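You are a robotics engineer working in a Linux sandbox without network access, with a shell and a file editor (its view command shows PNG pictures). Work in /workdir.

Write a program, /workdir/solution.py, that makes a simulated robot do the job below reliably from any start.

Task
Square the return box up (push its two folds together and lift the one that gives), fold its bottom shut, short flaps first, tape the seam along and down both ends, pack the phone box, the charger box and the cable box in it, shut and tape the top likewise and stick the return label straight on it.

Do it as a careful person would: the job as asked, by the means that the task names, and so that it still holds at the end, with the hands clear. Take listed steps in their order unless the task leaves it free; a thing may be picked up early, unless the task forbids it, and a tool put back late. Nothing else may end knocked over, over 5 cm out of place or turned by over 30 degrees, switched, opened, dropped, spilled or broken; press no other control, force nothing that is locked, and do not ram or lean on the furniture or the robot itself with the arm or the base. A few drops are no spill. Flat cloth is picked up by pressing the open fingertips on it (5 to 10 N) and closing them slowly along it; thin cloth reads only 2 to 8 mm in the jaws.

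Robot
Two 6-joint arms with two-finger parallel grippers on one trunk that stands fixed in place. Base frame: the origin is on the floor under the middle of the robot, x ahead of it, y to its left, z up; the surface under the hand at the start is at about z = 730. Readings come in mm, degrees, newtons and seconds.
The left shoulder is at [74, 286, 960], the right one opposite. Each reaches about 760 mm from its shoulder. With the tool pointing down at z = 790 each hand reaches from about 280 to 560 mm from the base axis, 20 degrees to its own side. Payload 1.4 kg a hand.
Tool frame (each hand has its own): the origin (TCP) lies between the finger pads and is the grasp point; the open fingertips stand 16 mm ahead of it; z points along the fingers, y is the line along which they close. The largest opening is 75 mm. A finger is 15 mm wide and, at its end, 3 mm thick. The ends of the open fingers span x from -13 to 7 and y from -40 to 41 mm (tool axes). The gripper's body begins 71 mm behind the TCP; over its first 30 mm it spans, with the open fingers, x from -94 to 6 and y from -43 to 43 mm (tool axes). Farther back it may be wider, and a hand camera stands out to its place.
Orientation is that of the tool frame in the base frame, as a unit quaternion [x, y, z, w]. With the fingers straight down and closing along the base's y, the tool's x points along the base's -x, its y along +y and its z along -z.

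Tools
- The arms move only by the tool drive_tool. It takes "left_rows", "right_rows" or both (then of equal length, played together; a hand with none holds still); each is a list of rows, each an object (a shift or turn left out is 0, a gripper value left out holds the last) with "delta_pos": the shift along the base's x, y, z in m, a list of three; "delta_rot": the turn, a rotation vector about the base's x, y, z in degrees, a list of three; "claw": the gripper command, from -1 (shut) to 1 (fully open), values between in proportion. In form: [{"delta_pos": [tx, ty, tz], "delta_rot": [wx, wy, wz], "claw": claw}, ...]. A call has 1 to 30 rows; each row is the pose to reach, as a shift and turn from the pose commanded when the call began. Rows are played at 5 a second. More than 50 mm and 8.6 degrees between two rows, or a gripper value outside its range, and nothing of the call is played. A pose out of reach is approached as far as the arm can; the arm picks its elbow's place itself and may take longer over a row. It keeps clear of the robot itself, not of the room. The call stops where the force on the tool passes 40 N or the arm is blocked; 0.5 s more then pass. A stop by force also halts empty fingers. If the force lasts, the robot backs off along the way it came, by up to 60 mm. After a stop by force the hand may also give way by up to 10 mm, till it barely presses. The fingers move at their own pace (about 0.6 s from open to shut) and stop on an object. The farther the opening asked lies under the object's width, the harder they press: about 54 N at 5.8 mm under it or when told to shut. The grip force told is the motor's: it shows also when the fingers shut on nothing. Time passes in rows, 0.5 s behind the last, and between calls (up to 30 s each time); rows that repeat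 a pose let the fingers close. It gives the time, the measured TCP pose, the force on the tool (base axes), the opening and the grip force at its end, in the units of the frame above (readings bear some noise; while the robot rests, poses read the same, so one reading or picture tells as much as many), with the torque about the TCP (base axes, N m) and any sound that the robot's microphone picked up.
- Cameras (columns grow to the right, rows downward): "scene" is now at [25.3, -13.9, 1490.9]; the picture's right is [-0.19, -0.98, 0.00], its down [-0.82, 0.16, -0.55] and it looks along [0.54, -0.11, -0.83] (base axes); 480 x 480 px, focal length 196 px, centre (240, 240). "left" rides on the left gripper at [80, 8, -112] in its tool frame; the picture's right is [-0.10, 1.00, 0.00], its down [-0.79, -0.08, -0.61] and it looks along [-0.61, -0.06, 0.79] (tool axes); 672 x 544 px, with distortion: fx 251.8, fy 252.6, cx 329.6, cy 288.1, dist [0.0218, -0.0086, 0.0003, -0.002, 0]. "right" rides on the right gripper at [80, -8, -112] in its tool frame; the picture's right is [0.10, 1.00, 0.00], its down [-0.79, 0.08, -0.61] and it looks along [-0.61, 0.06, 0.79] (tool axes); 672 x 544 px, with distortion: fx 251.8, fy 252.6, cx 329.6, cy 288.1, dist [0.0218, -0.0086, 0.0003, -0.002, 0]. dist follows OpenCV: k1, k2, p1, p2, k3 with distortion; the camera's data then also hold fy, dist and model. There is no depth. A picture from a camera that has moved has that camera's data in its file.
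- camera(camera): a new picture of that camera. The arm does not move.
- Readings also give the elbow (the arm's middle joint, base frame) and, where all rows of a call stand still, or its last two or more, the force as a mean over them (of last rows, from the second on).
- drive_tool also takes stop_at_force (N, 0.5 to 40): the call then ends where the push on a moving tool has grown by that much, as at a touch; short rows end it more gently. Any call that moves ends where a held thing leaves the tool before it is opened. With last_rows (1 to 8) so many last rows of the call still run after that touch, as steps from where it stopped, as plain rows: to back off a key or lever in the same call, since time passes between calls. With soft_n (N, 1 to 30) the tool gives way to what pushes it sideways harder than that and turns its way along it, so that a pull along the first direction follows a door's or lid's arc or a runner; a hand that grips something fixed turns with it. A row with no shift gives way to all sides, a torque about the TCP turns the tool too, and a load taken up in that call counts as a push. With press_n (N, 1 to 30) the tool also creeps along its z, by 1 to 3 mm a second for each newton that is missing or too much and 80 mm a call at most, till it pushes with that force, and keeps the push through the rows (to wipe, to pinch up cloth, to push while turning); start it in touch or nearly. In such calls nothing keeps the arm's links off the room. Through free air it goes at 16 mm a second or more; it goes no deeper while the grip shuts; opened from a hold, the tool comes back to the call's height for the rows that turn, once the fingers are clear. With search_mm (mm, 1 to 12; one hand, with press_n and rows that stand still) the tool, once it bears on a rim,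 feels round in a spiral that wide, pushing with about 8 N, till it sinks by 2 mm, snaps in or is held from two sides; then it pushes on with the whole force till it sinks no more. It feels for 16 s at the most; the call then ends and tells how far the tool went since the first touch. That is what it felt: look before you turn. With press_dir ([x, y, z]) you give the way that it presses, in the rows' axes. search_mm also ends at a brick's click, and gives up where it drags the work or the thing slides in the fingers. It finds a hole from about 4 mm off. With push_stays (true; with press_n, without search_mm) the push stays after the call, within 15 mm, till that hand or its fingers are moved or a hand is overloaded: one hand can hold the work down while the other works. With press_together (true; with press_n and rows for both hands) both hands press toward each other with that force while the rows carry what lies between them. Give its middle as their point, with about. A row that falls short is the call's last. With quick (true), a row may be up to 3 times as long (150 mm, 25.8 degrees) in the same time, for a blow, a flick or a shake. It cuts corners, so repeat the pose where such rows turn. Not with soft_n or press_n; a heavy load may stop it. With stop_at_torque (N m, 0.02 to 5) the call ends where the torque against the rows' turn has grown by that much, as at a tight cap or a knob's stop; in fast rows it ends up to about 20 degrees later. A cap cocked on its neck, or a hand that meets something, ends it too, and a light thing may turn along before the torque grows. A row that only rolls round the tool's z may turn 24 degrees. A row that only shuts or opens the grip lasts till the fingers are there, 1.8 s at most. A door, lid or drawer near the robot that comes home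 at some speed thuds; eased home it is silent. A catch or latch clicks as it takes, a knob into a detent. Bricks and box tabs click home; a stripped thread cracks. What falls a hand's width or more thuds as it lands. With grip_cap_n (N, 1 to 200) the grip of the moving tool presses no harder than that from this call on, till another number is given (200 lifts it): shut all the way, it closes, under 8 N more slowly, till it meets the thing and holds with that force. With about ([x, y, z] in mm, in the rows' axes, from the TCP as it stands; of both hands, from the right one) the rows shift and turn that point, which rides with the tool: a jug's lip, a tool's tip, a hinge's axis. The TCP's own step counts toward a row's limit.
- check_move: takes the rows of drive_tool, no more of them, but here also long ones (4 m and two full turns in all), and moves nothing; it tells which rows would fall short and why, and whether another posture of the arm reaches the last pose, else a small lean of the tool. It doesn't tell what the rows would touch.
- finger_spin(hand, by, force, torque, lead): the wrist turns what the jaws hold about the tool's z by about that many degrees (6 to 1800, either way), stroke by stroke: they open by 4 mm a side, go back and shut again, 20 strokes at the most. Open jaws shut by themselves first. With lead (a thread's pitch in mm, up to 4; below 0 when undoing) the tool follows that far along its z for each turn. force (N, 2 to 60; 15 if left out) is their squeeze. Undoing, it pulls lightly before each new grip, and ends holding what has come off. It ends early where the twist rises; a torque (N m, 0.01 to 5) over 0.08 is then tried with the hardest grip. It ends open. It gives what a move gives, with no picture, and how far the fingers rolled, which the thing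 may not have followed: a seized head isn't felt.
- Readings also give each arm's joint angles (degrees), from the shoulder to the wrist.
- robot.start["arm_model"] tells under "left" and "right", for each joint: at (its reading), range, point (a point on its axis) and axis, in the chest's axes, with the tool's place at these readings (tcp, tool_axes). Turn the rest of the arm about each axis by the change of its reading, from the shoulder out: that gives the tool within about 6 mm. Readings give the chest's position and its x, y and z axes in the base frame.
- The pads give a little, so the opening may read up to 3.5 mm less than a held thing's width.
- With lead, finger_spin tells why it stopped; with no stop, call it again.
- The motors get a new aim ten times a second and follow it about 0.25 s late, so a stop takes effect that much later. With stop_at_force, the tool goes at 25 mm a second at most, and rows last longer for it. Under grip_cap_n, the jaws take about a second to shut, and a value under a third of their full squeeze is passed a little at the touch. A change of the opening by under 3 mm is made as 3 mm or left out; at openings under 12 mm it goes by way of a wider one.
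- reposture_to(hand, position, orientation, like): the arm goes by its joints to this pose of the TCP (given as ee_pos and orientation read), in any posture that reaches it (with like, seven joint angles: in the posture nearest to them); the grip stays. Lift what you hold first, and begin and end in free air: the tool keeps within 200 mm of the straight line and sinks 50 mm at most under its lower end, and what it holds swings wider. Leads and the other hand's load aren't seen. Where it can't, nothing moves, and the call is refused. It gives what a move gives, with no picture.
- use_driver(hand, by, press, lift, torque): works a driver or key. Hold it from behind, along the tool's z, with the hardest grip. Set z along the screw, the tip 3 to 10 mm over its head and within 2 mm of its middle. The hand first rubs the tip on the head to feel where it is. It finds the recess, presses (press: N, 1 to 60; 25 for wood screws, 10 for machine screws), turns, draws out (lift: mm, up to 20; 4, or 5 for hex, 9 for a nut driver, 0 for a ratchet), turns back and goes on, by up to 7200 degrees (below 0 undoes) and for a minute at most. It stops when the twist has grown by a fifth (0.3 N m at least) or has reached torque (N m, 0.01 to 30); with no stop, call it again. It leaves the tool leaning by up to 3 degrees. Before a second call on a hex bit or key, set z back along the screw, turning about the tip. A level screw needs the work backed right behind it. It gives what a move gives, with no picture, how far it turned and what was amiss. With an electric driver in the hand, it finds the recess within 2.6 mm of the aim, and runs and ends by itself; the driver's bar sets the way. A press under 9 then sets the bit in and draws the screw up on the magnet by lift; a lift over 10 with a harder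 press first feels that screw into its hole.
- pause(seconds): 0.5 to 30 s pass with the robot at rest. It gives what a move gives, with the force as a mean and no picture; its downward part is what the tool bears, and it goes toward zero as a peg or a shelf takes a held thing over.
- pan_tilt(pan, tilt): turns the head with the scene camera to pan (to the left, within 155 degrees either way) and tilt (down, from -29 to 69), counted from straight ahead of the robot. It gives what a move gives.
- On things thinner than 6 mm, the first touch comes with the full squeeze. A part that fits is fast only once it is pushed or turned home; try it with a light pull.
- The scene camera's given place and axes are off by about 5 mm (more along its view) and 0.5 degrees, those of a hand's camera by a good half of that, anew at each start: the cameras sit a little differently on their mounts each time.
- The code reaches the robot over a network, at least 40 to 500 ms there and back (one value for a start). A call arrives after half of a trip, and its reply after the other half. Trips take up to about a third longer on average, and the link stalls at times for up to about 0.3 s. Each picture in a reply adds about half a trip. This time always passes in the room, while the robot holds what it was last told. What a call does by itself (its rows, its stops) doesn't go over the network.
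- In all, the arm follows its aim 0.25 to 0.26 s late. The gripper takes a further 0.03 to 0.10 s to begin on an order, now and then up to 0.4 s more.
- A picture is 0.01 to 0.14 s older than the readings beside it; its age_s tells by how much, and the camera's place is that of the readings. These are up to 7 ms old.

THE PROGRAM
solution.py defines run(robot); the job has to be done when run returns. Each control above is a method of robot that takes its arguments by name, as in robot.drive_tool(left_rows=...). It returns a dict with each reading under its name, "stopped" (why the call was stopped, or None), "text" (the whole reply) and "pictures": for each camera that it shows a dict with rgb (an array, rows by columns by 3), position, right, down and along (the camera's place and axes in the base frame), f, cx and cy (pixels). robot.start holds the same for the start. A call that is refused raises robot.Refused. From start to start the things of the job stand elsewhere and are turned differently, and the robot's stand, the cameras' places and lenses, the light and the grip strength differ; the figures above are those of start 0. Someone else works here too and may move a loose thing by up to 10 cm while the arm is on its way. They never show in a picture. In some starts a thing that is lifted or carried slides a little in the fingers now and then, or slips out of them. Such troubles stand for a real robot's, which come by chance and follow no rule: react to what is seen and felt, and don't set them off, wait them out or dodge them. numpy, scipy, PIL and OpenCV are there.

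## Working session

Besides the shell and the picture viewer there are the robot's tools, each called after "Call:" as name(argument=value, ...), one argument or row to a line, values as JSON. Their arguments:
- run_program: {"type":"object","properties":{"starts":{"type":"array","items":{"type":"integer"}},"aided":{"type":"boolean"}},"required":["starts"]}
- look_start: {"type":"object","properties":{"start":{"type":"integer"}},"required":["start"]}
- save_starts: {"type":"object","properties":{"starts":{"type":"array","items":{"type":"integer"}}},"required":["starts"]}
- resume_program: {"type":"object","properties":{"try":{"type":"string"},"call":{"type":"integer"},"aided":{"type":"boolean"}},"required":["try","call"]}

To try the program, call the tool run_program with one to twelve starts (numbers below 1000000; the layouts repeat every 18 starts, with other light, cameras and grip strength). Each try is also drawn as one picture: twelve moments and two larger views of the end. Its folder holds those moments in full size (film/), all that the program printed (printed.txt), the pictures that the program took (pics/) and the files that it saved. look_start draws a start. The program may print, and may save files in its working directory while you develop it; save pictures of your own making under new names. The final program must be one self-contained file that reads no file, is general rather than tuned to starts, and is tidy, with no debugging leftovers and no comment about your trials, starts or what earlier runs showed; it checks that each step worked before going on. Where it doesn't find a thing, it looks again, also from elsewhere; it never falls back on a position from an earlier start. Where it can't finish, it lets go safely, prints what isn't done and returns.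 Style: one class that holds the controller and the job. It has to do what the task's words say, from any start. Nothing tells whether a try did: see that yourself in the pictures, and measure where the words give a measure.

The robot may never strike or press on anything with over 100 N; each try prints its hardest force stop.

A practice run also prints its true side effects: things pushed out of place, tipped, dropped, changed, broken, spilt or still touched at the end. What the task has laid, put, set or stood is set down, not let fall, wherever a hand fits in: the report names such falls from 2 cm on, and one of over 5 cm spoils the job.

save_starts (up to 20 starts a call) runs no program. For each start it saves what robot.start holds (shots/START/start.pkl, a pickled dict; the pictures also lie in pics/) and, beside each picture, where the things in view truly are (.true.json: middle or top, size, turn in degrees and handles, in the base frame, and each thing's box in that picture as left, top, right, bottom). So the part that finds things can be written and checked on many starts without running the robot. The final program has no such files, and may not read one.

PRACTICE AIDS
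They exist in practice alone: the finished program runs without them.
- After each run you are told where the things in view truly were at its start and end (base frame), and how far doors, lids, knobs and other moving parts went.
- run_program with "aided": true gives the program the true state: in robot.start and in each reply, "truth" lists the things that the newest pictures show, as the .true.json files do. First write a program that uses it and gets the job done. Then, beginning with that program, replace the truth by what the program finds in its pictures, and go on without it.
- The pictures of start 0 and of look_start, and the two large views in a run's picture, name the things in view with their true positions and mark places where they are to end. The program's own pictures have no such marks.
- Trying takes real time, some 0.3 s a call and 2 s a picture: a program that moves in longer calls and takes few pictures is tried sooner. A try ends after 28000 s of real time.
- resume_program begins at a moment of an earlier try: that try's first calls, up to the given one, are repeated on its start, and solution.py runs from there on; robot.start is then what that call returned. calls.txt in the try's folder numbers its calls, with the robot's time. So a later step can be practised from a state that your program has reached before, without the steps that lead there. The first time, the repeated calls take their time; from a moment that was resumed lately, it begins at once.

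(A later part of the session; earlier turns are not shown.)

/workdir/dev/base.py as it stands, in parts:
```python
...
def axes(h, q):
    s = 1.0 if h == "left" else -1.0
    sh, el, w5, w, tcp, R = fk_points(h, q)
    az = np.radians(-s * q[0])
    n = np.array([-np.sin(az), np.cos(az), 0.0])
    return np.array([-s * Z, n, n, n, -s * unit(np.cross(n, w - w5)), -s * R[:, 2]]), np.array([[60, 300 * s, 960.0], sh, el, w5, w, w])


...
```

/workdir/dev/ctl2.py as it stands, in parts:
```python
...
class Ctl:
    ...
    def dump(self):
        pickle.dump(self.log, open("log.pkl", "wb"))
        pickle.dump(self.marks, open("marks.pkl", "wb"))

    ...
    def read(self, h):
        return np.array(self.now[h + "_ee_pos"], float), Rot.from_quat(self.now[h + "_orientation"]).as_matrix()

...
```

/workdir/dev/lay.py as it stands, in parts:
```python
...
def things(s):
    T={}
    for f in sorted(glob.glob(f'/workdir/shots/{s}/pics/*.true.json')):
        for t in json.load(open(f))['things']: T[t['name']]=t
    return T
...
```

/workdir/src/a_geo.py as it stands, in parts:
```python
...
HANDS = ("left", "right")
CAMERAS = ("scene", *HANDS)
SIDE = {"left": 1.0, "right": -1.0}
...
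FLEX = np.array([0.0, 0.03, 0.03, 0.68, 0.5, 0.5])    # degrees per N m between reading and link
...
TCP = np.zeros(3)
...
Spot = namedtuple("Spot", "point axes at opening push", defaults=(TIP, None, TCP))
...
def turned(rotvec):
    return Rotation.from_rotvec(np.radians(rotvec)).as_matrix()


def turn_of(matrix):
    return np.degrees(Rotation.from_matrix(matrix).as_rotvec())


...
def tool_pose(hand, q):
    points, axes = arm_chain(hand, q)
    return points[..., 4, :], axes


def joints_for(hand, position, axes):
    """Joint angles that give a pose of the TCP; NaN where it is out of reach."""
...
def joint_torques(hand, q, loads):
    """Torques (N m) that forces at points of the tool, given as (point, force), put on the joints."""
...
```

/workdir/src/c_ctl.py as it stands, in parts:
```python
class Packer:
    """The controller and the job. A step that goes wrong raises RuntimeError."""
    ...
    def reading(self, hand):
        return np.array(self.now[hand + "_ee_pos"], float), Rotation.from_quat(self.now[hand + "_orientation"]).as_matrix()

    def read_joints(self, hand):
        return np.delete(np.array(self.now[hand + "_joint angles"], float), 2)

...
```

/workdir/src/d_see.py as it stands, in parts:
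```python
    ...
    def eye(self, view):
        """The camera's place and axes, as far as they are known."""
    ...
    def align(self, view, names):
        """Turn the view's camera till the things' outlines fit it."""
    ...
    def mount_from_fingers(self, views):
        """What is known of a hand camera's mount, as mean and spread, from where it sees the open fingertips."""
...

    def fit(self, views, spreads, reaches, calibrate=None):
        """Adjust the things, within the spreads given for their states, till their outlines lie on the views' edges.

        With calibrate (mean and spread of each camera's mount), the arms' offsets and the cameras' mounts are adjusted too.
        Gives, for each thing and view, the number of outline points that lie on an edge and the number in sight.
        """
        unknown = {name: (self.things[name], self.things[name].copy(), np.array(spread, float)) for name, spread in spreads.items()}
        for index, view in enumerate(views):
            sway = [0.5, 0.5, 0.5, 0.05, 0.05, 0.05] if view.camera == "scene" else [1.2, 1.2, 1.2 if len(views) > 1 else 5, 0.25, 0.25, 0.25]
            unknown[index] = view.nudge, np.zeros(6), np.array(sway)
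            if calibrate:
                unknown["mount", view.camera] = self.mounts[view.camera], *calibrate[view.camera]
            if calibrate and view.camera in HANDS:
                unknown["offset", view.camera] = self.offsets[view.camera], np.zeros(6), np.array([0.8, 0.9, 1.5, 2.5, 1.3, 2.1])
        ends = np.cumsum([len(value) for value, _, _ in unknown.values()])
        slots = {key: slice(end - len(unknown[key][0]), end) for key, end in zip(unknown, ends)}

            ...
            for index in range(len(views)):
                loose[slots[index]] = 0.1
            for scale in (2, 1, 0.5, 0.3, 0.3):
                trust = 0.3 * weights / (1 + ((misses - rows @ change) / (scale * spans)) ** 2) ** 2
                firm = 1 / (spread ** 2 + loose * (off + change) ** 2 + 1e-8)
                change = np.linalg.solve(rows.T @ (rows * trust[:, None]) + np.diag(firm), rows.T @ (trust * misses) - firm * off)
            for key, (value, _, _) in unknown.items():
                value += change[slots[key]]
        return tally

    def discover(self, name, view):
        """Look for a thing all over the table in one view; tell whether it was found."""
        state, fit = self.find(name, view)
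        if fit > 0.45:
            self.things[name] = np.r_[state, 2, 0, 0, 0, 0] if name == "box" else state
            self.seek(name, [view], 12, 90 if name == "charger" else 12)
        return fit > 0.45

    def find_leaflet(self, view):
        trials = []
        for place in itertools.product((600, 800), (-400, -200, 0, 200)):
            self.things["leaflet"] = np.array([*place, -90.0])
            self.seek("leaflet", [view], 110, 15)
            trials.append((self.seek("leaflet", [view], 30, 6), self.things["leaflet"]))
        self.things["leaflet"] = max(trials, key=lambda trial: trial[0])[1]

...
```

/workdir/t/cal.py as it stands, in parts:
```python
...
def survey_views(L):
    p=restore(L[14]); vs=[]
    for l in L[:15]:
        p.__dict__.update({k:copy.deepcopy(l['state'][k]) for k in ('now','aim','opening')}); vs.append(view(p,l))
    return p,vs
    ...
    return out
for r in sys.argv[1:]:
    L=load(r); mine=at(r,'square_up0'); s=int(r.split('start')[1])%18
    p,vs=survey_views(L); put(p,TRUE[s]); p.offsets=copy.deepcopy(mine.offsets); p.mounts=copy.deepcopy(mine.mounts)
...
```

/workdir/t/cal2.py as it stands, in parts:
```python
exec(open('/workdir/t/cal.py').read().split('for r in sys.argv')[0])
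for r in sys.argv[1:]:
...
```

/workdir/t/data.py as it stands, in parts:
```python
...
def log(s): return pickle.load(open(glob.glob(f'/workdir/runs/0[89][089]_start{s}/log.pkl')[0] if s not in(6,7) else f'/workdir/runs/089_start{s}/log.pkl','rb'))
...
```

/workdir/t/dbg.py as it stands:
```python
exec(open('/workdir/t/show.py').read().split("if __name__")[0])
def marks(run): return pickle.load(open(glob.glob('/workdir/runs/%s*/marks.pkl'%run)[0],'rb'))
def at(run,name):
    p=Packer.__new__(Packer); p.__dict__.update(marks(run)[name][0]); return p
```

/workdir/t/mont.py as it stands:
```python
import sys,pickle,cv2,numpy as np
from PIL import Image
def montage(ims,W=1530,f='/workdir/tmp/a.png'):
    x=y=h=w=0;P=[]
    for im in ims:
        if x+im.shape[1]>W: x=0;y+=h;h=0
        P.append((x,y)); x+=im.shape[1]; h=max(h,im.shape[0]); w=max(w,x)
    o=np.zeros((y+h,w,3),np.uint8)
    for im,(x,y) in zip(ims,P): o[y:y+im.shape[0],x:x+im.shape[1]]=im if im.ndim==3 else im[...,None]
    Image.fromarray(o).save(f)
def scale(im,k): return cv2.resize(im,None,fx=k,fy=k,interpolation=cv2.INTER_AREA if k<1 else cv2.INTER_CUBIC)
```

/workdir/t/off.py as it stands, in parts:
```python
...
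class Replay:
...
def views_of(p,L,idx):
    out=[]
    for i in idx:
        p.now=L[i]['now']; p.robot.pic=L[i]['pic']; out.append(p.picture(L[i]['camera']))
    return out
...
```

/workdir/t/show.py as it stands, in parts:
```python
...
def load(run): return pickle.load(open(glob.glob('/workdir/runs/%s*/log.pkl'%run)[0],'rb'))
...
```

```bash
cd /workdir; cat > t/cal3.py <<'EOF'
src=open('/workdir/t/cal.py').read().split('for r in sys.argv')[0]
exec(src)
code=open('/workdir/src/d_see.py').read()
import textwrap
f=code[code.index('    def fit('):code.index('    def discover(')].replace("[1.2, 1.2, 1.2 if len(views) > 1 else 5, 0.25, 0.25, 0.25]","[SW,SW,SW,SW/4,SW/4,SW/4]")
exec(textwrap.dedent(f)); Packer.fit=fit
out={}
for r in sys.argv[1:]:
    L=load(r); mine=at(r,'square_up0'); s=int(r.split('start')[1])%18
    p,vs=survey_views(L); put(p,TRUE[s])
    mounts = {hand: p.mount_from_fingers([v for v in vs if v.camera == hand]) for hand in HANDS}; mounts["scene"] = np.zeros(6), np.array([2, 2, 4, 0.2, 0.2, 0.2])
    p.offsets={h:np.zeros(6) for h in HANDS}; p.mounts={c:np.zeros(6) for c in CAMERAS}
    p.things['leaflet']=mine.things['leaflet'].copy()
    spreads={n:np.pad([.3,.3,.3] if n in TRUE[s] and n!='leaflet' else [15,15,6],(0,len(st)-3)) for n,st in p.things.items()}
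    SW=1.2
    for reaches in ((12, 8, 5, 3), (5, 3, 2, 2)):
        for v in vs[1:]:
            v.nudge[:] = 0; p.align(v, [n for n in p.things if n not in ("gun", "leaflet")])
        t=p.fit(vs,spreads,reaches,mounts)
    SW=8
    t=p.fit(vs,spreads,(8,6,4,3,2,2)); T=sum(t.values())
    print(r)
    for v,l,tt in list(zip(vs,L,T))[1:]:
        h=v.camera; p.now=l['state']['now']; q=p.read_joints(h); pos,ax=p.eye(v); m=mounts[h][0]
        tool=ax@v.axes.T; tcp=pos-tool@(v.position+v.axes@m[:3])
        rp,ra=tool_pose(h,q)
        d=joints_for(h,tcp,tool)-q
        out.setdefault((r,h),[]).append((q,d,tt,v.joints-q,pos,ax,v.position,v.axes,m))
        print(' ',h[0],q.round().astype(int),'dq',d.round(1),'dtcp',(tcp-rp).round().astype(int),'rot(tool)',turn_of(ra.T@tool).round(1),'%.2f %d'%(tt[0]/tt[1],tt[1]), v.position.round(1) if l is L[1] or l is L[8] or l is L[4] else '')
pickle.dump(out,open('/workdir/tmp/cal3.pkl','wb'))
EOF
python3 t/cal3.py 108_start37 108_start44 107_start2
```

```text
108_start37
  l [ 14  14  93  23  70 -74] dq [-1.1  1.  -1.7  3.3 -1.   1. ] dtcp [-2  8 -6] rot(tool) [ 2.2  0.5 -2.6] 0.84 218 [  81.     8.2 -111.1]
  l [ 8 38 57 72 47 10] dq [-0.8  2.4 -4.6  5.5 -0.4  0.3] dtcp [-2  5  4] rot(tool) [-0.1  2.  -3.1] 0.81 285 
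  l [-13  37  85  67  41  34] dq [-0.1  2.  -4.3  5.1 -0.1  1.1] dtcp [4 1 8] rot(tool) [-0.9  1.4 -3.2] 0.89 276 
  l [-7 29 95 70 49 73] dq [-0.4  2.3 -4.2  4.7 -0.3  0.9] dtcp [6 2 6] rot(tool) [-1.6  0.9 -3. ] 0.90 209 [  79.6    7.6 -111.2]
  l [ 48  21  74  70 114  82] dq [-0.7  2.1 -3.8  4.9 -0.6  1. ] dtcp [-1  6  1] rot(tool) [-3.1  0.9 -0.3] 0.90 200 
  l [ 62  -6 130   9 134  83] dq [-0.9  0.1 -0.8  3.3 -1.2  0.9] dtcp [ 0  6 -5] rot(tool) [-2.3  0.8  0.5] 0.89 179 
  l [ 63   5 113  70 126 -84] dq [-2.2  0.3 -2.   2.6 -0.5 -1.1] dtcp [6 8 6] rot(tool) [ 2.1 -0.6 -0.1] 0.97 180 
  r [ 14  14  93  24  70 -74] dq [-0.9  3.4 -4.4  6.7  0.7  1.5] dtcp [ -1 -10 -17] rot(tool) [-4.6  2.8  4. ] 0.66 193 [  80.   -9. -110.]
  r [ 8 38 57 72 47 10] dq [-0.4  5.1 -7.   7.6  0.6  1.4] dtcp [-1 -4 -7] rot(tool) [1.4 3.7 5.6] 0.89 186 
  r [-13  37  85  67  41  34] dq [ 0.4  2.3 -4.   5.3  0.6  3.1] dtcp [2 2 4] rot(tool) [2.1 1.8 5.5] 0.80 240 
  r [-7 29 95 70 50 73] dq [-0.3  2.8 -4.   5.4  0.5  2.5] dtcp [ 3 -3  2] rot(tool) [3.  0.4 5.4] 0.86 238 
  r [ 48  21  74  70 114  82] dq [-2.1  3.7 -4.4  6.1  0.3  0.4] dtcp [  6 -17  -8] rot(tool) [5.9 0.  0.1] 0.84 271 
  r [ 62  -6 130  10 134  84] dq [-3.6  1.5 -0.7  3.2 -2.  -1. ] dtcp [ 12 -18 -16] rot(tool) [ 4.7  0.1 -1.8] 0.84 199 
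  r [ 63   5 113  70 126 -84] dq [-3.5  1.5 -0.8  2.4  1.6 -1.3] dtcp [ 11 -18   2] rot(tool) [-4.4  1.5 -0.5] 0.83 250 
108_start44
  l [ 14  14  92  24  70 -74] dq [-0.4  2.9 -3.5  5.5  1.7 -1.1] dtcp [  1   9 -15] rot(tool) [ 3.8  3.1 -0.7] 0.88 255 [  79.6    7.2 -111. ]
  l [ 8 38 57 71 47 10] dq [ -0.1   6.1 -10.    9.3   1.8  -1.3] dtcp [ 1  5 -5] rot(tool) [-2.4  3.6 -2.3] 0.87 346 
  l [-13  38  84  67  41  34] dq [ 1.   4.7 -7.6  7.2  1.6 -0. ] dtcp [ 6 -2  0] rot(tool) [-3.5  2.  -2.5] 0.87 283 
  l [-7 29 95 70 50 73] dq [ 0.5  4.6 -7.5  7.6  1.8 -0.4] dtcp [6 1 2] rot(tool) [-4.2 -0.7 -2.2] 0.88 181 [  80.     8.  -110.5]
  l [ 48  21  74  70 114  82] dq [-1.3  4.5 -6.   6.8  1.9 -2.1] dtcp [ 7 15 -5] rot(tool) [-5.6 -1.3  3.2] 0.92 199 
  l [ 62  -6 130   9 134  83] dq [-2.   2.  -3.1  6.1  0.3 -2.2] dtcp [ 8 14 -9] rot(tool) [-4.8 -1.   4.6] 0.83 189 
  l [ 63   5 113  70 126 -84] dq [-2.4  1.9 -1.7  2.9  2.8 -3.5] dtcp [13 11  6] rot(tool) [3.8 2.7 3.5] 0.96 144 
  r [ 14  14  93  23  70 -74] dq [ 1.5  1.2 -3.3  4.   2.8  1.2] dtcp [-2  5  1] rot(tool) [-1.5  2.2  0.9] 0.79 194 [  80.    -6.3 -112.7]
  r [ 8 37 58 71 47 10] dq [-0.4  2.3 -5.   4.6  0.3  0.8] dtcp [ 1 -3  5] rot(tool) [0.5 1.1 2.4] 0.92 176 
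  r [-13  37  85  67  41  34] dq [-0.1  2.3 -5.4  5.   0.7  1. ] dtcp [ 7 -3  8] rot(tool) [1.3 0.6 2.4] 0.89 227 
  r [-7 29 95 70 49 73] dq [-0.3  2.3 -5.   4.2  0.6  1. ] dtcp [ 9 -4  6] rot(tool) [ 1.1 -0.2  2.2] 0.95 254 
  r [ 48  21  74  70 114  82] dq [ 0.1  2.4 -4.6  3.9  0.2  2. ] dtcp [1 3 4] rot(tool) [1.5 0.  1.1] 0.93 287 
  r [ 62  -6 130   9 134  83] dq [ 0.4  0.8 -2.1  3.3  0.6  2.2] dtcp [-1  2  2] rot(tool) [ 1.2 -0.2  0.6] 0.96 294 
  r [ 63   5 113  70 126 -84] dq [-0.5  0.4 -2.2  2.4  0.1  1.2] dtcp [ 2 -1  8] rot(tool) [-0.7  0.1  1.3] 0.91 243 
107_start2
  l [ 14  14  93  24  70 -74] dq [-0.7  1.2 -1.8  2.6 -1.  -4.2] dtcp [ 3  3 -3] rot(tool) [ 1.8 -0.1  3. ] 0.87 231 [  80.8    7.4 -111.9]
  l [ 8 37 58 71 47 10] dq [-0.4  1.7 -3.7  3.6 -1.1 -4.2] dtcp [0 4 3] rot(tool) [0.9 1.1 2.8] 0.88 222 
  l [-13  37  84  67  41  34] dq [-0.2  1.7 -3.   2.6 -1.6 -4.1] dtcp [4 1 5] rot(tool) [1.1 1.4 3.1] 0.78 274 
  l [-7 29 95 70 50 73] dq [-0.5  0.6 -1.7  1.5 -1.4 -3.4] dtcp [2 1 7] rot(tool) [0.5 1.5 2.8] 0.90 272 [  79.4    8.2 -111.5]
  l [ 48  21  75  70 114  82] dq [-0.7  1.3 -1.9  2.1 -1.1 -4.3] dtcp [-1  5 -2] rot(tool) [-1.5  1.2  4.2] 0.95 233 
  l [ 62  -6 130   9 134  83] dq [-0.8 -0.3  0.2  1.  -1.5 -5.1] dtcp [-1  7 -6] rot(tool) [-0.9  1.1  5.3] 0.80 251 
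  l [ 63   5 113  70 126 -84] dq [-0.5  0.9 -1.1  1.8 -0.3 -3.3] dtcp [2 0 0] rot(tool) [ 1.6 -0.3  3.9] 0.88 191 
  r [ 14  13  93  24  70 -74] dq [ 0.3 -1.2  0.7 -1.4 -0.2  0.1] dtcp [-1  3  9] rot(tool) [ 1.5 -0.8 -0.7] 0.79 188 [  78.3   -7.8 -110.4]
  r [ 8 38 56 72 47 10] dq [-0.  -1.1  0.3 -0.8  0.1 -0.1] dtcp [1 0 6] rot(tool) [-0.1 -1.1 -1.1] 0.95 203 
  r [-13  37  84  67  41  34] dq [-0.7 -1.5  1.4 -1.4 -0.1 -1.1] dtcp [-1 -4  2] rot(tool) [-0.9 -1.2 -1.8] 0.91 247 
  r [-7 29 95 70 50 73] dq [-0.9 -1.8  2.  -2.3 -0.1 -0.8] dtcp [ 0 -5  1] rot(tool) [-2.2 -0.4 -1.6] 0.92 244 
  r [ 48  21  74  70 114  82] dq [ 0.8 -0.9  0.1 -0.5 -0.5  1.3] dtcp [-4  7  6] rot(tool) [-1.5  0.5  1.1] 0.84 219 
  r [ 62  -6 131   8 134  83] dq [ 2.  -0.5 -2.1  3.2  1.2  3.3] dtcp [-8  8 12] rot(tool) [-0.5  0.2  1.8] 0.93 189 
  r [ 63   5 113  70 126 -84] dq [ 1.5 -2.2  2.1 -2.2 -0.8  2. ] dtcp [-8  3 -2] rot(tool) [ 2.6 -1.   2.1] 0.77 201 
```

```bash
cd /workdir/t; cat data.py; python3 - <<'EOF'
exec(open('off.py').read())
for s in (0,1,5,17):
    L=log(s); print(s,len(L),[l['camera'][0] for l in L].count('l'),list(L[1].keys()))
for l in L[1:]: print(l['camera'][0],np.delete(l['now'][l['camera']+'_joint angles'],2).round().astype(int) if l['camera']!='scene' else '',end='; ')
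print(L[1]['now'].keys()); print(L[1]['pic'].keys())
EOF
```

```text
import pickle,glob,json,numpy as np,sys
sys.path.insert(0,'/workdir/dev')
from lay import carton
def log(s): return pickle.load(open(glob.glob(f'/workdir/runs/0[89][089]_start{s}/log.pkl')[0] if s not in(6,7) else f'/workdir/runs/089_start{s}/log.pkl','rb'))
def truth(L):
    T={}
    for l in L:
        for t in l['truth']: T[t['name']]=t
    c,yaw=carton(T)
    out={'box':np.r_[c,yaw]}
    for k,n in dict(phone='phone box',charger='charger box',cable='cable box',label='return label',feeder='label feeder',gun='red tape gun',leaflet='box leaflet').items():
        if n in T: out[k]=np.r_[T[n]['centre'][:2],T[n]['yaw']]
    return out,T
if __name__=='__main__':
    A={}
    for s in range(18):
        t,T=truth(log(s)); A[s]=t
        print(s,*['%s %s'%(k,t[k].round().astype(int).tolist()) for k in('box','gun','feeder','leaflet') if k in t])
    pickle.dump(A,open('/workdir/tmp/truth.pkl','wb'))
    for n in T:
        if 'return box' not in n: print({k:v for k,v in T[n].items() if k!='box'})
0 26 12 ['camera', 'pic', 'truth', 'now', 'keys', 'cmd', 'view']
1 26 12 ['camera', 'pic', 'truth', 'now', 'keys', 'cmd', 'view']
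5 26 12 ['camera', 'pic', 'truth', 'now', 'keys', 'cmd', 'view']
17 26 12 ['camera', 'pic', 'truth', 'now', 'keys', 'cmd', 'view']
l [-15  20  81  17  50 -82]; l [ 14  14  92  23  69 -74]; l [ 8 37 57 72 47 10]; l [-13  37  84  68  41  34]; l [-7 29 95 70 49 73]; l [14 24 92 60 90 14]; l [ 48  21  74  69 114  82]; l [ 62  -6 131   8 134  83]; l [ 64  16  90  72 118 -40]; l [ 63   5 112  70 126 -84]; l [ 40  19 105  19  80 -40]; l [ 27  35 115 -42  90 -80]; r [-15  20  81  16  50 -82]; r [ 14  14  92  23  70 -74]; r [ 8 37 57 71 47 10]; r [-13  37  84  68  41  34]; r [-7 30 94 70 49 73]; r [14 24 92 60 90 14]; r [ 48  21  74  70 114  82]; r [ 62  -6 130   9 134  83]; r [ 64  15  90  72 118 -40]; r [ 63   5 113  70 126 -84]; r [ 40  19 105  19  80 -40]; r [ 27  34 114 -41  90 -80]; s ; dict_keys(['stopped', 'text', 'time', 'left_ee_pos', 'left_orientation', 'left_contact_force', 'left_torque', 'left_gripper_width', 'left_gripper_force', 'left_joint angles', 'left_elbow', 'right_ee_pos', 'right_orientation', 'right_contact_force', 'right_torque', 'right_gripper_width', 'right_gripper_force', 'right_joint angles', 'right_elbow', "left joints allow a turn about the tool's z of", 'chest position', 'chest axes', 'head pan, tilt'])
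dict_keys(['position', 'right', 'down', 'along', 'f', 'cx', 'cy', 'fy', 'dist', 'model', 'age_s', 'rgb'])
```

```bash
cd /workdir/t; cat > cal4.py <<'EOF'
exec(open('/workdir/t/cal.py').read().split('for r in sys.argv')[0])
code=open('/workdir/src/d_see.py').read()
import textwrap
f=code[code.index('    def fit('):code.index('    def discover(')].replace("[1.2, 1.2, 1.2 if len(views) > 1 else 5, 0.25, 0.25, 0.25]","[SW,SW,SW,SW/4,SW/4,SW/4]").replace("        return tally","        self.info=rows.T @ (rows * trust[:, None]); self.slots=slots\n        return tally")
exec(textwrap.dedent(f)); Packer.fit=fit
out={}
for r in sys.argv[2:]:
    if 'start' in r:
        L=load(r); mine=at(r,'square_up0'); s=int(r.split('start')[1])%18
        p,vs=survey_views(L); put(p,TRUE[s]); p.things['leaflet']=mine.things['leaflet'].copy(); nows=[l['state']['now'] for l in L]
    else:
        s=int(r); L=log(s)[:25]; p=Packer(Replay(L)); p.at_rest=True; p.aim={h:Spot(TCP,np.eye(3)) for h in HANDS}; vs=views_of(p,L,range(25)); put(p,TRUE[s]); nows=[l['now'] for l in L]
        if 'leaflet' not in TRUE[s]: p.find_leaflet(vs[0])
    mounts = {hand: p.mount_from_fingers([v for v in vs if v.camera == hand]) for hand in HANDS}; mounts["scene"] = np.zeros(6), np.array([2, 2, 4, 0.2, 0.2, 0.2])
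    p.offsets={h:np.zeros(6) for h in HANDS}; p.mounts={c:np.zeros(6) for c in CAMERAS}
    spreads={n:np.pad([.3,.3,.3] if n in TRUE[s] else [15,15,6],(0,len(st)-3)) for n,st in p.things.items()}
    SW=1.2
    for reaches in ((12, 8, 5, 3), (5, 3, 2, 2)):
        for v in vs[1:]:
            v.nudge[:] = 0; p.align(v, [n for n in p.things if n not in ("gun", "leaflet")])
        t=p.fit(vs,spreads,reaches,mounts)
    SW=8
    t=p.fit(vs,spreads,(8,6,4,3,2,2)); T=sum(t.values())
    for i,(v,now,tt) in list(enumerate(zip(vs,nows,T)))[1:]:
        h=v.camera; p.now=now; q=p.read_joints(h); pos,ax=p.eye(v); rp,ra=p.reading(h); sl=p.slots[i]
        tp,ta=tool_pose(h,q); gp,ga=tp+ta@v.position,ta@v.axes
        out.setdefault((r,h),[]).append(dict(q=joints_for(h,rp,ra),tally=tt,pos=pos,ax=ax,read=(rp,ra),cam=((gp-rp)@ra,ra.T@ga),mount=mounts[h],info=p.info[sl,sl]))
    print(r,'%.2f'%np.divide(*T.sum(0)),flush=True)
pickle.dump(out,open('/workdir/tmp/cal4_%s.pkl'%sys.argv[1],'wb'))
EOF
export OMP_NUM_THREADS=1 OPENBLAS_NUM_THREADS=1; (python3 cal4.py a 0 1 2 3 4 5 6 7 8 9 10 11 > ../tmp/a.txt 2>&1 &  python3 cal4.py b 12 13 14 15 16 17 108_start37 108_start36 108_start39 108_start42 108_start44 > ../tmp/b.txt 2>&1; wait); cat ../tmp/a.txt ../tmp/b.txt | tr '\n' ';'
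```

```text
0 0.87;1 0.83;2 0.83;3 0.86;4 0.84;5 0.88;6 0.85;7 0.88;8 0.88;9 0.84;10 0.86;11 0.86;12 0.85;13 0.86;14 0.86;15 0.88;16 0.81;17 0.88;108_start37 0.77;108_start36 0.89;108_start39 0.83;108_start42 0.79;108_start44 0.82;
```

```bash
cd /workdir/t; cat > cal5.py <<'EOF'
exec(open('off.py').read())
from scipy.optimize import least_squares
D={**pickle.load(open('/workdir/tmp/cal4_a.pkl','rb')),**pickle.load(open('/workdir/tmp/cal4_b.pkl','rb'))}
for k,vs in D.items():
    D[k]=vs=[v for v in vs if v['tally'][0]>.75*v['tally'][1] and v['tally'][1]>100]
    for v in vs:
        C=np.linalg.inv(v['info']+np.eye(6)*1e-4)+np.diag([.4]*3+[.06]*3)**2
        v['W']=np.linalg.cholesky(np.linalg.inv(C)).T
        v['tau']=joint_torques(k[1],v['q'],[(np.array([-44, 0, -96.0]), -9 * Z)])
def M1(h,v,x): return tool_pose(h,v['q']+x[:6]+FLEX*v['tau'])
def M4(h,v,x): p,a=M1(h,v,x); return p+x[6:9],a
def M2(h,v,x): p,a=M1(h,v,x); return v['read'][0]+(p-v['read'][0])*(1+x[6]/10),a
def M2b(h,v,x): p,a=M2(h,v,x); return p+x[7:10],a
def M3(h,v,x): p,a=tool_pose(h,v['q']+FLEX*v['tau']); return p+x[6:9],turned(x[:3])@a@turned(x[3:6])
def M6(h,v,x): p,a=M1(h,v,x); c=np.array([60,300*SIDE[h],960]); R=turned([x[9],x[10],0]); return c+R@(p-c)+x[6:9],R@a
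def M7(h,v,x): p,a=M1(h,v,x); return p+x[6:9],turned(x[9:12])@a
def M8(h,v,x): return tool_pose(h,v['q']+x[:6]+(FLEX+x[6:12]*[0,.03,.03,.3,.3,.3])*v['tau'])
def M9(h,v,x): return tool_pose(h,v['q']+x[:6]+FLEX*v['tau']+x[6:12]/100*(v['q']-[20,20,90,50,90,0]))
def res(x,M,h,vs,raw=False):
    m=x[:6]; out=[]
    for v in vs:
        p,a=M(h,v,x[6:]); cp,ca=v['cam']; pos,ax=p+a@(cp+ca@m[:3]),a@ca@turned(m[3:])
        r=np.r_[(pos-v['pos'])@v['ax'],turn_of(v['ax'].T@ax)]
        out.append(r if raw else v['W']@r)
    if raw: return np.array(out)
    return np.r_[np.ravel(out),(m-vs[0]['mount'][0])/vs[0]['mount'][1],x[6:]/30]
def run(M,n,keys=None):
    R={}
    for k in keys or D:
        vs=D[k]; s=least_squares(res,np.zeros(6+n),args=(M,k[1],vs),loss='soft_l1',f_scale=2,max_nfev=15); R[k]=(2*s.cost/(6*len(vs)-n),s.x)
    return R
if __name__=='__main__':
    keys=[k for k in D if len(D[k])>=9]
    R1=run(M1,6,keys); keys=sorted(keys,key=lambda k:-R1[k][0])[:12]
    print([ '%s%s'%(k[0],k[1][0]) for k in keys])
    for M,n in ((M1,6),(M4,9),(M2,7),(M2b,10),(M3,9),(M6,11),(M7,12),(M8,12),(M9,12)):
        R=run(M,n,keys); print(M.__name__,np.array([R[k][0] for k in keys]).round(1), R[keys[0]][1].round(1),flush=True)
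    print('best M1',np.sort([r[0] for r in R1.values()]).round(1))
EOF
time python3 cal5.py
```

```text
['1r', '8l', '9r', '12r', '3l', '6r', '2r', '7r', '10r', '1l', '11r', '15r']
M1 [8.8 8.8 7.3 6.  5.7 4.9 4.9 4.8 4.6 4.6 4.6 3.9] [ 0.4 -5.3 13.7  0.2 -0.2 -0.2 -1.5  2.  -4.5  7.2  0.7  1.1]
M4 [3.8 1.5 2.4 4.8 1.3 3.7 2.5 4.7 1.9 1.4 3.2 3.5] [-0.9 -0.2  4.3  0.1 -0.2 -0.1 -0.7 -0.7 -0.4  6.1  0.6  1.8 18.9  1.1 -7.5]
M2 [8.7 8.5 7.3 6.1 5.7 5.  4.8 4.8 4.7 4.6 4.7 3.7] [ 1.1 -5.3 13.8  0.1 -0.2 -0.2 -1.4  2.2 -4.5  7.   0.6  1.2  1.8]
M2b [3.6 1.5 2.4 4.9 1.3 3.8 2.5 4.7 1.9 1.4 3.1 3.5] [ -1.1   0.1   3.2   0.1  -0.1  -0.1  -0.8  -1.9   0.2   6.7   0.7   1.7  -1.7  19.8   1.5 -11.1]
M3 [25.9 25.4 22.3 13.2 14.2 13.2 15.6  4.7 14.2  9.9 10.1  4.4] [ -4.  -13.7  23.9   0.1  -0.1   0.   -2.5   4.6  -1.5  -0.    1.8   1.3   6.9 -16.4  25.2]
M6 [2.6 1.3 2.4 4.  0.9 3.5 2.5 4.5 1.7 1.4 2.9 2.6] [-1.7  0.2  4.4  0.1 -0.2 -0.1 -0.4 -0.5 -0.   5.5  0.4  2.2 18.9 -0.4 -5.6 -0.6 -0.5]
M7 [3.1 1.3 2.3 3.6 1.  3.6 2.5 3.9 1.9 1.3 2.5 2.7] [-2.   0.3  3.8  0.1 -0.2 -0.1 -0.2 -0.8  0.4  5.3  0.3  2.2 20.5 -1.6 -4.7 -0.6 -0.3 -0.3]
M8 [7.7 7.2 6.3 5.  5.4 4.6 4.6 4.  3.6 4.5 4.1 3.7] [ -1.   -6.7  14.4   0.3  -0.2  -0.1  -1.2   6.1  -7.5   7.2   0.9   1.5  -0.  -41.4  40.5  -0.2  -1.9   0. ]
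M9 [8.  6.  6.  4.9 4.9 4.2 4.  4.2 3.6 4.2 3.8 3.4] [-2.  -5.5 14.1  0.3 -0.1 -0.1 -1.2  2.4 -5.1  7.7  0.8  1.4 -0.6 -3.8 -0.2 -1.2  0.1  0.5]
best M1 [1.4 1.5 1.7 1.8 1.9 2.1 2.1 2.2 2.2 2.5 2.6 2.6 3.  3.3 3.4 3.5 3.7 3.7 3.7 3.8 3.8 3.9 3.9 4.6 4.6 4.6 4.8 4.9 4.9 5.7 6.  7.3 8.8 8.8]
real	1m11.254s
user	1m10.296s
sys	0m0.161s
```

```bash
cd /workdir/t; cat > cal6.py <<'EOF'
exec(open('cal5.py').read().split("if __name__")[0])
keys=[k for k in D if len(D[k])>=7]
def resp(x,h,vs):
    return np.r_[res(x,M4,h,vs),x[6:12]/[1.5,1.5,1.5,4,3,3]]
R={}
for k in keys:
    s=least_squares(resp,np.zeros(15),args=(k[1],D[k]),loss='soft_l1',f_scale=2,max_nfev=15); R[k]=s.x
    print('%12s'%k[0],k[1][0],len(D[k]),'%.1f'%(2*s.cost/(6*len(D[k])-9)),'mount',s.x[:3].round(1),'fing',D[k][0]['mount'][0][:3].round(1),'o',s.x[6:12].round(1),'c',s.x[12:].round(1))
pickle.dump(R,open('/workdir/tmp/R.pkl','wb'))
O=np.array([R[k][6:12] for k in keys]); C=np.array([R[k][12:]*[1,SIDE[k[1]],1] for k in keys])
A=np.linalg.lstsq(np.c_[O,np.ones(len(O))],C,rcond=None)[0]; print(A.T,(C-np.c_[O,np.ones(len(O))]@A).std(0),C.std(0)); print('o std',O.std(0),'mean',O.mean(0))
for q in ([20,15,95,70,90,20],[0,20,90,70,90,0],[45,20,88,71,90,45]):
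    q=np.array(q,float); print(q,'\n',np.array([-(tool_pose('left',q+e)[0]-tool_pose('left',q)[0]) for e in np.eye(6)]).T)
M=np.array([R[k][:3]*[1,SIDE[k[1]],1] for k in keys]); A=np.linalg.lstsq(np.c_[O,np.ones(len(O))],M,rcond=None)[0]; print('mount on o\n',A.T,(M-np.c_[O,np.ones(len(O))]@A).std(0),M.std(0))
EOF
time python3 cal6.py
```

```text
           0 l 10 1.2 mount [ 0.3 -1.9 -3.1] fing [ 0.6 -1.  -1.9] o [ 0.5  0.2  0.  -0.7  0.9 -2.1] c [-0.1  1.7  5.9]
           0 r 11 2.4 mount [ 2.8  0.5 -1.6] fing [0. 0. 0.] o [ 0.1  0.3 -0.2  0.1  1.   3.4] c [ 2.5 -0.8  4.3]
           1 l 12 1.4 mount [-1.6 -3.2 -1.8] fing [0. 0. 0.] o [ 0.2  0.1 -0.4  2.6 -0.6  1.5] c [10.3  4.8  1.5]
           1 r 9 3.8 mount [-0.9 -0.2  4.2] fing [0. 0. 0.] o [-0.7 -0.7 -0.3  6.   0.6  1.8] c [18.9  1.  -6.8]
           2 l 10 2.0 mount [ 0.8 -1.2  2.4] fing [ 1.1 -1.7  2.2] o [-0.5 -0.2 -0.3  1.7 -1.2 -3.9] c [7.  0.1 1. ]
           2 r 11 2.5 mount [ 3.3 -2.5 -4. ] fing [0. 0. 0.] o [-0.3  0.2 -1.  -1.9 -0.7  0.2] c [-11.9  -3.3   0.3]
           3 l 10 1.3 mount [-2.5  0.   3.3] fing [0. 0. 0.] o [ 0.2  0.2 -0.1  3.5 -0.5 -0.8] c [16.2  5.9  1.7]
           3 r 11 2.4 mount [-1.9 -0.4  0.7] fing [-2.1 -0.8  3.4] o [ 0.7  0.6 -0.8  1.7  1.7 -2.8] c [5.3 2.3 4.7]
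           4 l 10 1.7 mount [-2.1 -2.6 -0.8] fing [-1.5 -2.6  0.4] o [ 0.2  0.2 -1.   1.6  0.4  1.8] c [2.9 2.9 0.5]
           4 r 10 2.9 mount [ 1.9 -0.7  4.8] fing [0. 0. 0.] o [-0.3 -0.2 -0.4  2.2  0.1  2. ] c [ 5.1 -2.4  1.4]
           5 l 12 1.5 mount [1.4 0.4 5.9] fing [1.7 0.6 6.9] o [ 1.1 -0.2  0.7 -0.7  2.3  0.2] c [4.1 2.3 5.8]
           5 r 11 2.8 mount [ 2.6  0.1 -3.9] fing [0. 0. 0.] o [-0.2  0.8 -0.9 -1.8 -0.9 -1.5] c [-7.7 -0.3  5.8]
           6 l 10 1.2 mount [-2.7 -2.2  6.1] fing [-2.8 -2.4  7.8] o [ 0.5  0.3 -0.4  0.8  1.8  0.6] c [2.3 0.1 3.5]
           6 r 11 3.7 mount [-2.3  0.4  5.8] fing [-1.7 -0.6  5.8] o [-0.2  0.3 -0.6  2.6  0.5  1.2] c [ 6.4 -1.5  2.2]
           7 l 11 1.4 mount [ 2.   2.7 -0.3] fing [2.6 3.3 1.6] o [-0.3  0.6 -0.5  1.  -1.4 -0.4] c [3.5 3.5 4.4]
           7 r 12 4.7 mount [1.4 0.8 1.8] fing [0.8 0.9 1.7] o [-0.   0.5 -1.   0.2 -0.1  0.7] c [-2.7 -3.   2.6]
           8 l 11 1.6 mount [ 0.6 -0.8  0.9] fing [ 0.8 -0.8  1.7] o [ 0.6  0.  -0.1  4.9  1.5 -0.6] c [20.9  2.6  0.9]
           8 r 11 2.0 mount [-0.7 -0.2  7. ] fing [-1.   0.4  9.1] o [ 0.   0.9 -1.3  1.3  0.   1.8] c [ 1.3 -2.3  4.6]
           9 l 8 1.5 mount [-2.1 -3.2  2.1] fing [0. 0. 0.] o [-0.1  0.1 -1.   4.3 -0.3  0.4] c [13.9  0.8 -2.7]
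           9 r 11 2.4 mount [ 1.3  0.9 -1.8] fing [ 0.9  1.8 -0.7] o [ 0.3  0.6 -0.5 -3.9  0.6 -1.2] c [-16.3  -1.    7.1]
          10 l 10 1.5 mount [ 0.9 -4.7  1.7] fing [0. 0. 0.] o [ 0.3  0.5 -1.  -2.6  0.2  0.3] c [-11.5   3.8   5.8]
          10 r 10 2.0 mount [ 0.  -3.2  3. ] fing [0. 0. 0.] o [-1.1  0.3 -0.8  3.4 -2.  -1.2] c [11.7  0.5 -0.3]
          11 l 10 1.5 mount [-0.2 -2.3  8.2] fing [-0.5 -2.4  8.7] o [ 0.2  0.  -0.2 -1.8  0.4  1.3] c [-5.8  2.6  5. ]
          11 r 11 3.2 mount [ 3.3  0.2 -6.1] fing [0. 0. 0.] o [-0.   0.4 -0.3  1.5  1.1 -2.5] c [6.9 3.9 2.3]
          12 l 10 1.5 mount [ 0.4 -0.1 -6.6] fing [ 0.8  0.3 -5.3] o [ 1.3  0.7 -0.6 -2.4  2.9 -6.1] c [-10.1  -1.6   6.8]
          12 r 11 4.8 mount [ 1.5 -0.8 -1.1] fing [ 1.2  0.2 -0.1] o [-0.5  0.2 -0.9  2.9 -0.3 -0.2] c [ 7.2  2.1 -1.3]
          13 l 10 1.7 mount [ 4.8 -2.   2.2] fing [ 4.9 -1.5  4. ] o [ 0.7  0.3 -0.5 -0.   1.5  2.1] c [0.6 3.2 4.3]
          13 r 10 3.0 mount [-0.  -1.   5.3] fing [-0.1 -0.8  6.9] o [-0.2  0.2 -0.6  1.9  0.7  1.2] c [5.5 2.3 2.3]
          14 l 10 1.2 mount [-3.1  1.5  4.7] fing [-3.2  1.7  5.8] o [ 0.6  0.4 -1.   1.9  1.9  3.6] c [5.  2.  1.1]
          14 r 10 2.6 mount [ 2.3 -1.5  5.9] fing [ 3.2 -0.4  5. ] o [-0.8  0.5 -0.7  1.2 -1.6 -4.4] c [1.9 0.5 2.3]
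          15 l 12 1.7 mount [-2.   0.7 -2.7] fing [-2.   1.3 -0.2] o [ 0.   0.3 -0.2  1.1 -0.7  3.2] c [6.  4.6 3.3]
          15 r 10 3.5 mount [ 3.8 -3.2  2.1] fing [0. 0. 0.] o [-0.   0.4 -0.5 -0.9  0.2  1. ] c [-4.8 -2.9  4.9]
          16 l 10 1.4 mount [ 2.4  0.8 -1.7] fing [ 2.7  0.8 -1.1] o [-0.4  0.6 -1.1  3.5 -0.9 -1.3] c [10.6  1.5 -0.4]
          16 r 8 6.1 mount [-0.9  0.5 10.1] fing [-1.4  0.8 11.1] o [ 0.2 -0.   0.3  4.8  2.5 -1.7] c [17.6  5.4  1. ]
          17 l 12 1.6 mount [-1.7  1.4 -2.5] fing [-1.4  1.9 -1.7] o [ 0.7  0.3 -0.5 -0.5  1.6  0.6] c [-2.1  2.8  4.6]
          17 r 9 1.8 mount [-2.7  1.   9.5] fing [-2.8  1.7 12.9] o [-0.   0.2 -0.8  3.3 -0.1  0.5] c [ 8.4 -1.5 -0.5]
 108_start36 l 7 1.0 mount [-1.9 -2.2 -0.8] fing [-1.9 -1.4 -0.4] o [ 0.4  0.3 -0.2 -0.6  1.  -2.9] c [-0.7  1.3  5.2]
 108_start36 r 7 2.2 mount [ 1.4  0.  -4.4] fing [ 0.5  0.4 -1.6] o [ 0.1  0.2 -0.4  0.4  1.1  3.5] c [1.1 1.2 3.3]
 108_start39 l 7 1.6 mount [ 0.6 -1.7  1.5] fing [ 1.2 -1.3  3.3] o [ 0.2  0.1 -0.1  3.6 -0.4 -0.4] c [16.4  4.8  0.7]
[[ 2.87  1.96  5.82  3.86 -1.16  0.06  1.84]
 [ 6.56 -1.8  -0.22 -0.05 -2.93  0.48  2.3 ]
 [ 0.72  5.68  3.44 -0.66 -0.03  0.04  3.53]] [0.92 1.06 0.71] [8.58 2.44 2.81]
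o std [0.48 0.3  0.41 2.25 1.15 2.17] mean [ 0.08  0.27 -0.52  1.19  0.37 -0.03]
[20. 15. 95. 70. 90. 20.] 
 [[ 2.07  0.25  4.42  3.93 -0.99 -0.01]
 [ 4.78 -0.09 -1.61 -1.43 -2.73  0.77]
 [-0.    4.85  3.61 -0.76  0.24 -0.  ]]
[ 0. 20. 90. 70. 90.  0.] 
 [[ 0.05  0.39  4.7   4.19 -0.   -0.01]
 [ 5.53 -0.   -0.   -0.   -2.9   0.77]
 [-0.    5.18  3.57 -0.8  -0.03 -0.  ]]
[45. 20. 88. 71. 90. 45.] 
 [[ 4.55  0.17  3.23  2.97 -2.06 -0.01]
 [ 3.71 -0.17 -3.23 -2.97 -2.05  0.77]
 [-0.    5.49  3.88 -0.51  0.52 -0.01]]
mount on o
 [[-2.72  0.72  1.19 -0.48  0.32 -0.04  1.35]
 [-2.77  2.48  1.16  0.01  0.52  0.03 -0.35]
 [-1.64 -0.77  0.79  0.53  0.65  0.27  1.32]] [1.71 1.55 3.75] [2.06 1.76 4.17]
real	0m18.136s
user	0m18.026s
sys	0m0.123s
```

```bash
cd /workdir/t; cat > cal7.py <<'EOF'
exec(open('cal5.py').read().split("if __name__")[0])
R=pickle.load(open('/workdir/tmp/R.pkl','rb')); keys=list(R)
def q0(k):
    s=int(k[0].split('start')[-1])%18; st=pickle.load(open('/workdir/shots/%d/start.pkl'%s,'rb')); return np.delete(np.array(st[k[1]+'_joint angles'],float),2)
Q={k:q0(k) for k in keys}
print(np.array([Q[k] for k in keys if k[1]=='left']).std(0),np.array([Q[k] for k in keys if k[1]=='left']).mean(0),np.array([Q[k] for k in keys if k[1]=='right']).mean(0))
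def left(k,q):
    h=k[1]; o=R[k][6:12]; f=FLEX*joint_torques(h,q,[(np.array([-44, 0, -96.0]), -9 * Z)])
    return (R[k][12:]+tool_pose(h,q+o+f)[0]-tool_pose(h,q)[0])*[1,SIDE[h],1]
E=np.array([left(k,Q[k]) for k in keys]); print('start',E.mean(0),E.std(0))
for h in HANDS:
    ks=[k for k in keys if k[1]==h]
    s=least_squares(lambda q:(lambda E:np.r_[(E-E.mean(0)).ravel(),(q-[20,15,95,70,90,20])/100])(np.array([left(k,q) for k in ks])),np.array([20,15,95,70,90,20.]))
    E=np.array([left(k,s.x) for k in ks]); print(h,s.x.round(),tool_pose(h,s.x)[0].round(),E.mean(0),E.std(0))
    E=np.array([left(k,Q[k]) for k in ks]); print('  start',E.mean(0),E.std(0))
# mean residual by view
for h in HANDS:
    G={}
    for k in keys:
        if k[1]==h and 'start' not in k[0]:
            for v,r in zip(D[k],res(R[k],M4,h,D[k],True)):
                p,a=M4(h,v,R[k][6:]); tool=v['ax']@(v['cam'][1]@turned(R[k][3:6])).T
                G.setdefault(tuple((v['q']/6).round()[[0,3]]*6),[]).append(np.r_[v['ax']@r[:3],v['ax']@r[3:],np.linalg.norm(v['W']@r)**2/6])
    for g,r in G.items():
        if len(r)>3: print(h[0],g,len(r),'mean',np.median(r,0).round(1),'std',np.std(r,0).round(1))
EOF
time python3 cal7.py | sed 's/np.float64//g'
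```

```text
[29.63  8.61  6.61  3.85  0.42 29.5 ] [ 2.24 15.6  89.51 74.58 90.23  2.27] [13.85 10.93 94.18 74.75 89.84 13.84]
start [1.29 3.7  3.57] [1.67 4.85 0.92]
left [-0. 36. 89. 53. 86.  2.] [431. 286. 837.] [1.29 2.11 2.9 ] [0.77 1.11 0.56]
  start [1.96 4.74 3.65] [1.45 5.16 0.75]
right [  1.  56. 106.  15.  75.  -6.] [ 397. -256.  654.] [-0.04  1.82  1.74] [1.55 1.28 0.92]
  start [0.58 2.6  3.48] [1.59 4.22 1.07]
l ((12.0), (24.0)) 18 mean [ 1.2 -0.2  0.8  0.1  0.3 -0.   0.7] std [1.2 1.3 1.4 0.2 0.2 0.1 0.5]
l ((6.0), (72.0)) 18 mean [-0.3  0.2  0.7  0.1 -0.1  0.   0.6] std [1.2 0.6 1.  0.1 0.2 0.1 0.4]
l ((-12.0), (66.0)) 17 mean [-0.4  0.4  0.3  0.1 -0.1  0.2  0.8] std [1.3 1.  1.  0.1 0.2 0.1 0.5]
l ((-6.0), (72.0)) 18 mean [-0.8  0.7 -0.8 -0.2  0.1 -0.1  1.9] std [1.7 1.3 1.5 0.3 0.2 0.1 0.8]
l ((12.0), (60.0)) 16 mean [ 1.1  0.6 -1.7 -0.2  0.  -0.1  0.8] std [1.8 1.3 2.  0.2 0.3 0.2 0.3]
l ((48.0), (72.0)) 18 mean [-0.3  3.9 -0.3 -0.6 -0.1 -0.2  1.6] std [1.  1.9 2.3 0.3 0.3 0.1 1. ]
l ((60.0), (6.0)) 14 mean [ 2.1  1.8  1.3 -0.2  0.4 -0.3  2.9] std [1.2 1.3 1.6 0.1 0.2 0.1 1.8]
l ((66.0), (72.0)) 35 mean [-0.5  2.9 -1.  -0.3 -0.2 -0.1  1. ] std [2.  2.1 1.  0.3 0.3 0.2 1. ]
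l ((30.0), (-42.0)) 5 mean [1.8 0.9 2.6 0.4 0.5 0.3 3.3] std [1.  0.7 1.5 0.2 0.2 0.1 0.3]
l ((-18.0), (18.0)) 15 mean [ 1.9  1.  -1.4  0.   0.2 -0.1  0.8] std [3.7 2.9 2.8 0.2 0.3 0.3 0.4]
l ((42.0), (18.0)) 6 mean [-0.  -1.3  0.9  0.1  0.2  0.2  2.7] std [1.5 1.  0.6 0.1 0.3 0.2 1.6]
l ((60.0), (12.0)) 4 mean [ 2.3  0.7  1.5 -0.   0.5 -0.2  3.8] std [1.1 1.  0.4 0.1 0.1 0.2 1.3]
r ((-18.0), (18.0)) 7 mean [-3.7 -5.   6.5 -0.3  0.3 -0.3 12.3] std [4.2 2.3 3.7 0.3 0.3 0.3 6.5]
r ((12.0), (24.0)) 15 mean [-0.1 -3.8 -0.5  0.   0.3 -0.1  6.4] std [2.9 3.1 4.3 0.7 0.3 0.2 6. ]
r ((6.0), (72.0)) 18 mean [-0.1  0.6  1.5 -0.2 -0.  -0.2  0.8] std [2.2 1.3 2.1 0.2 0.3 0.2 0.7]
r ((-12.0), (66.0)) 17 mean [-0.1  0.1  0.8 -0.1  0.1 -0.1  2.2] std [1.4 1.2 1.2 0.2 0.2 0.1 2.5]
r ((-6.0), (72.0)) 18 mean [-0.6  1.3  1.7 -0.2  0.1  0.1  2. ] std [1.5 1.4 1.4 0.2 0.2 0.1 3.3]
r ((12.0), (60.0)) 17 mean [ 1.2  1.3  0.  -0.   0.2  0.2  3.2] std [1.2 1.1 0.7 0.2 0.2 0.1 2.4]
r ((48.0), (72.0)) 18 mean [ 0.1 -2.4  0.7  0.2  0.   0.2  1.2] std [1.3 1.6 1.5 0.2 0.2 0.1 1. ]
r ((60.0), (6.0)) 14 mean [ 2.5 -1.   1.8  0.1  0.4  0.2  3.8] std [1.2 1.4 2.4 0.1 0.3 0.1 1.7]
r ((66.0), (72.0)) 33 mean [-0.2 -0.4  0.1  0.1 -0.   0.1  1.4] std [1.5 1.7 1.7 0.2 0.3 0.1 0.8]
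r ((42.0), (18.0)) 16 mean [-1.1  0.9  0.1  0.1 -0.  -0.4  1.8] std [1.4 1.4 1.3 0.3 0.2 0.2 1.4]
r ((60.0), (12.0)) 4 mean [ 2.4 -1.4  1.   0.1  0.4  0.3  2.9] std [0.5 1.9 1.6 0.1 0.4 0.3 1.6]
r ((30.0), (-42.0)) 5 mean [ 1.9 -3.7 -3.3  1.1  0.4 -0.1 10.4] std [ 2.8  3.1  2.4  0.8  0.3  0.4 26.9]
real	0m3.111s
user	0m2.936s
sys	0m0.107s
```

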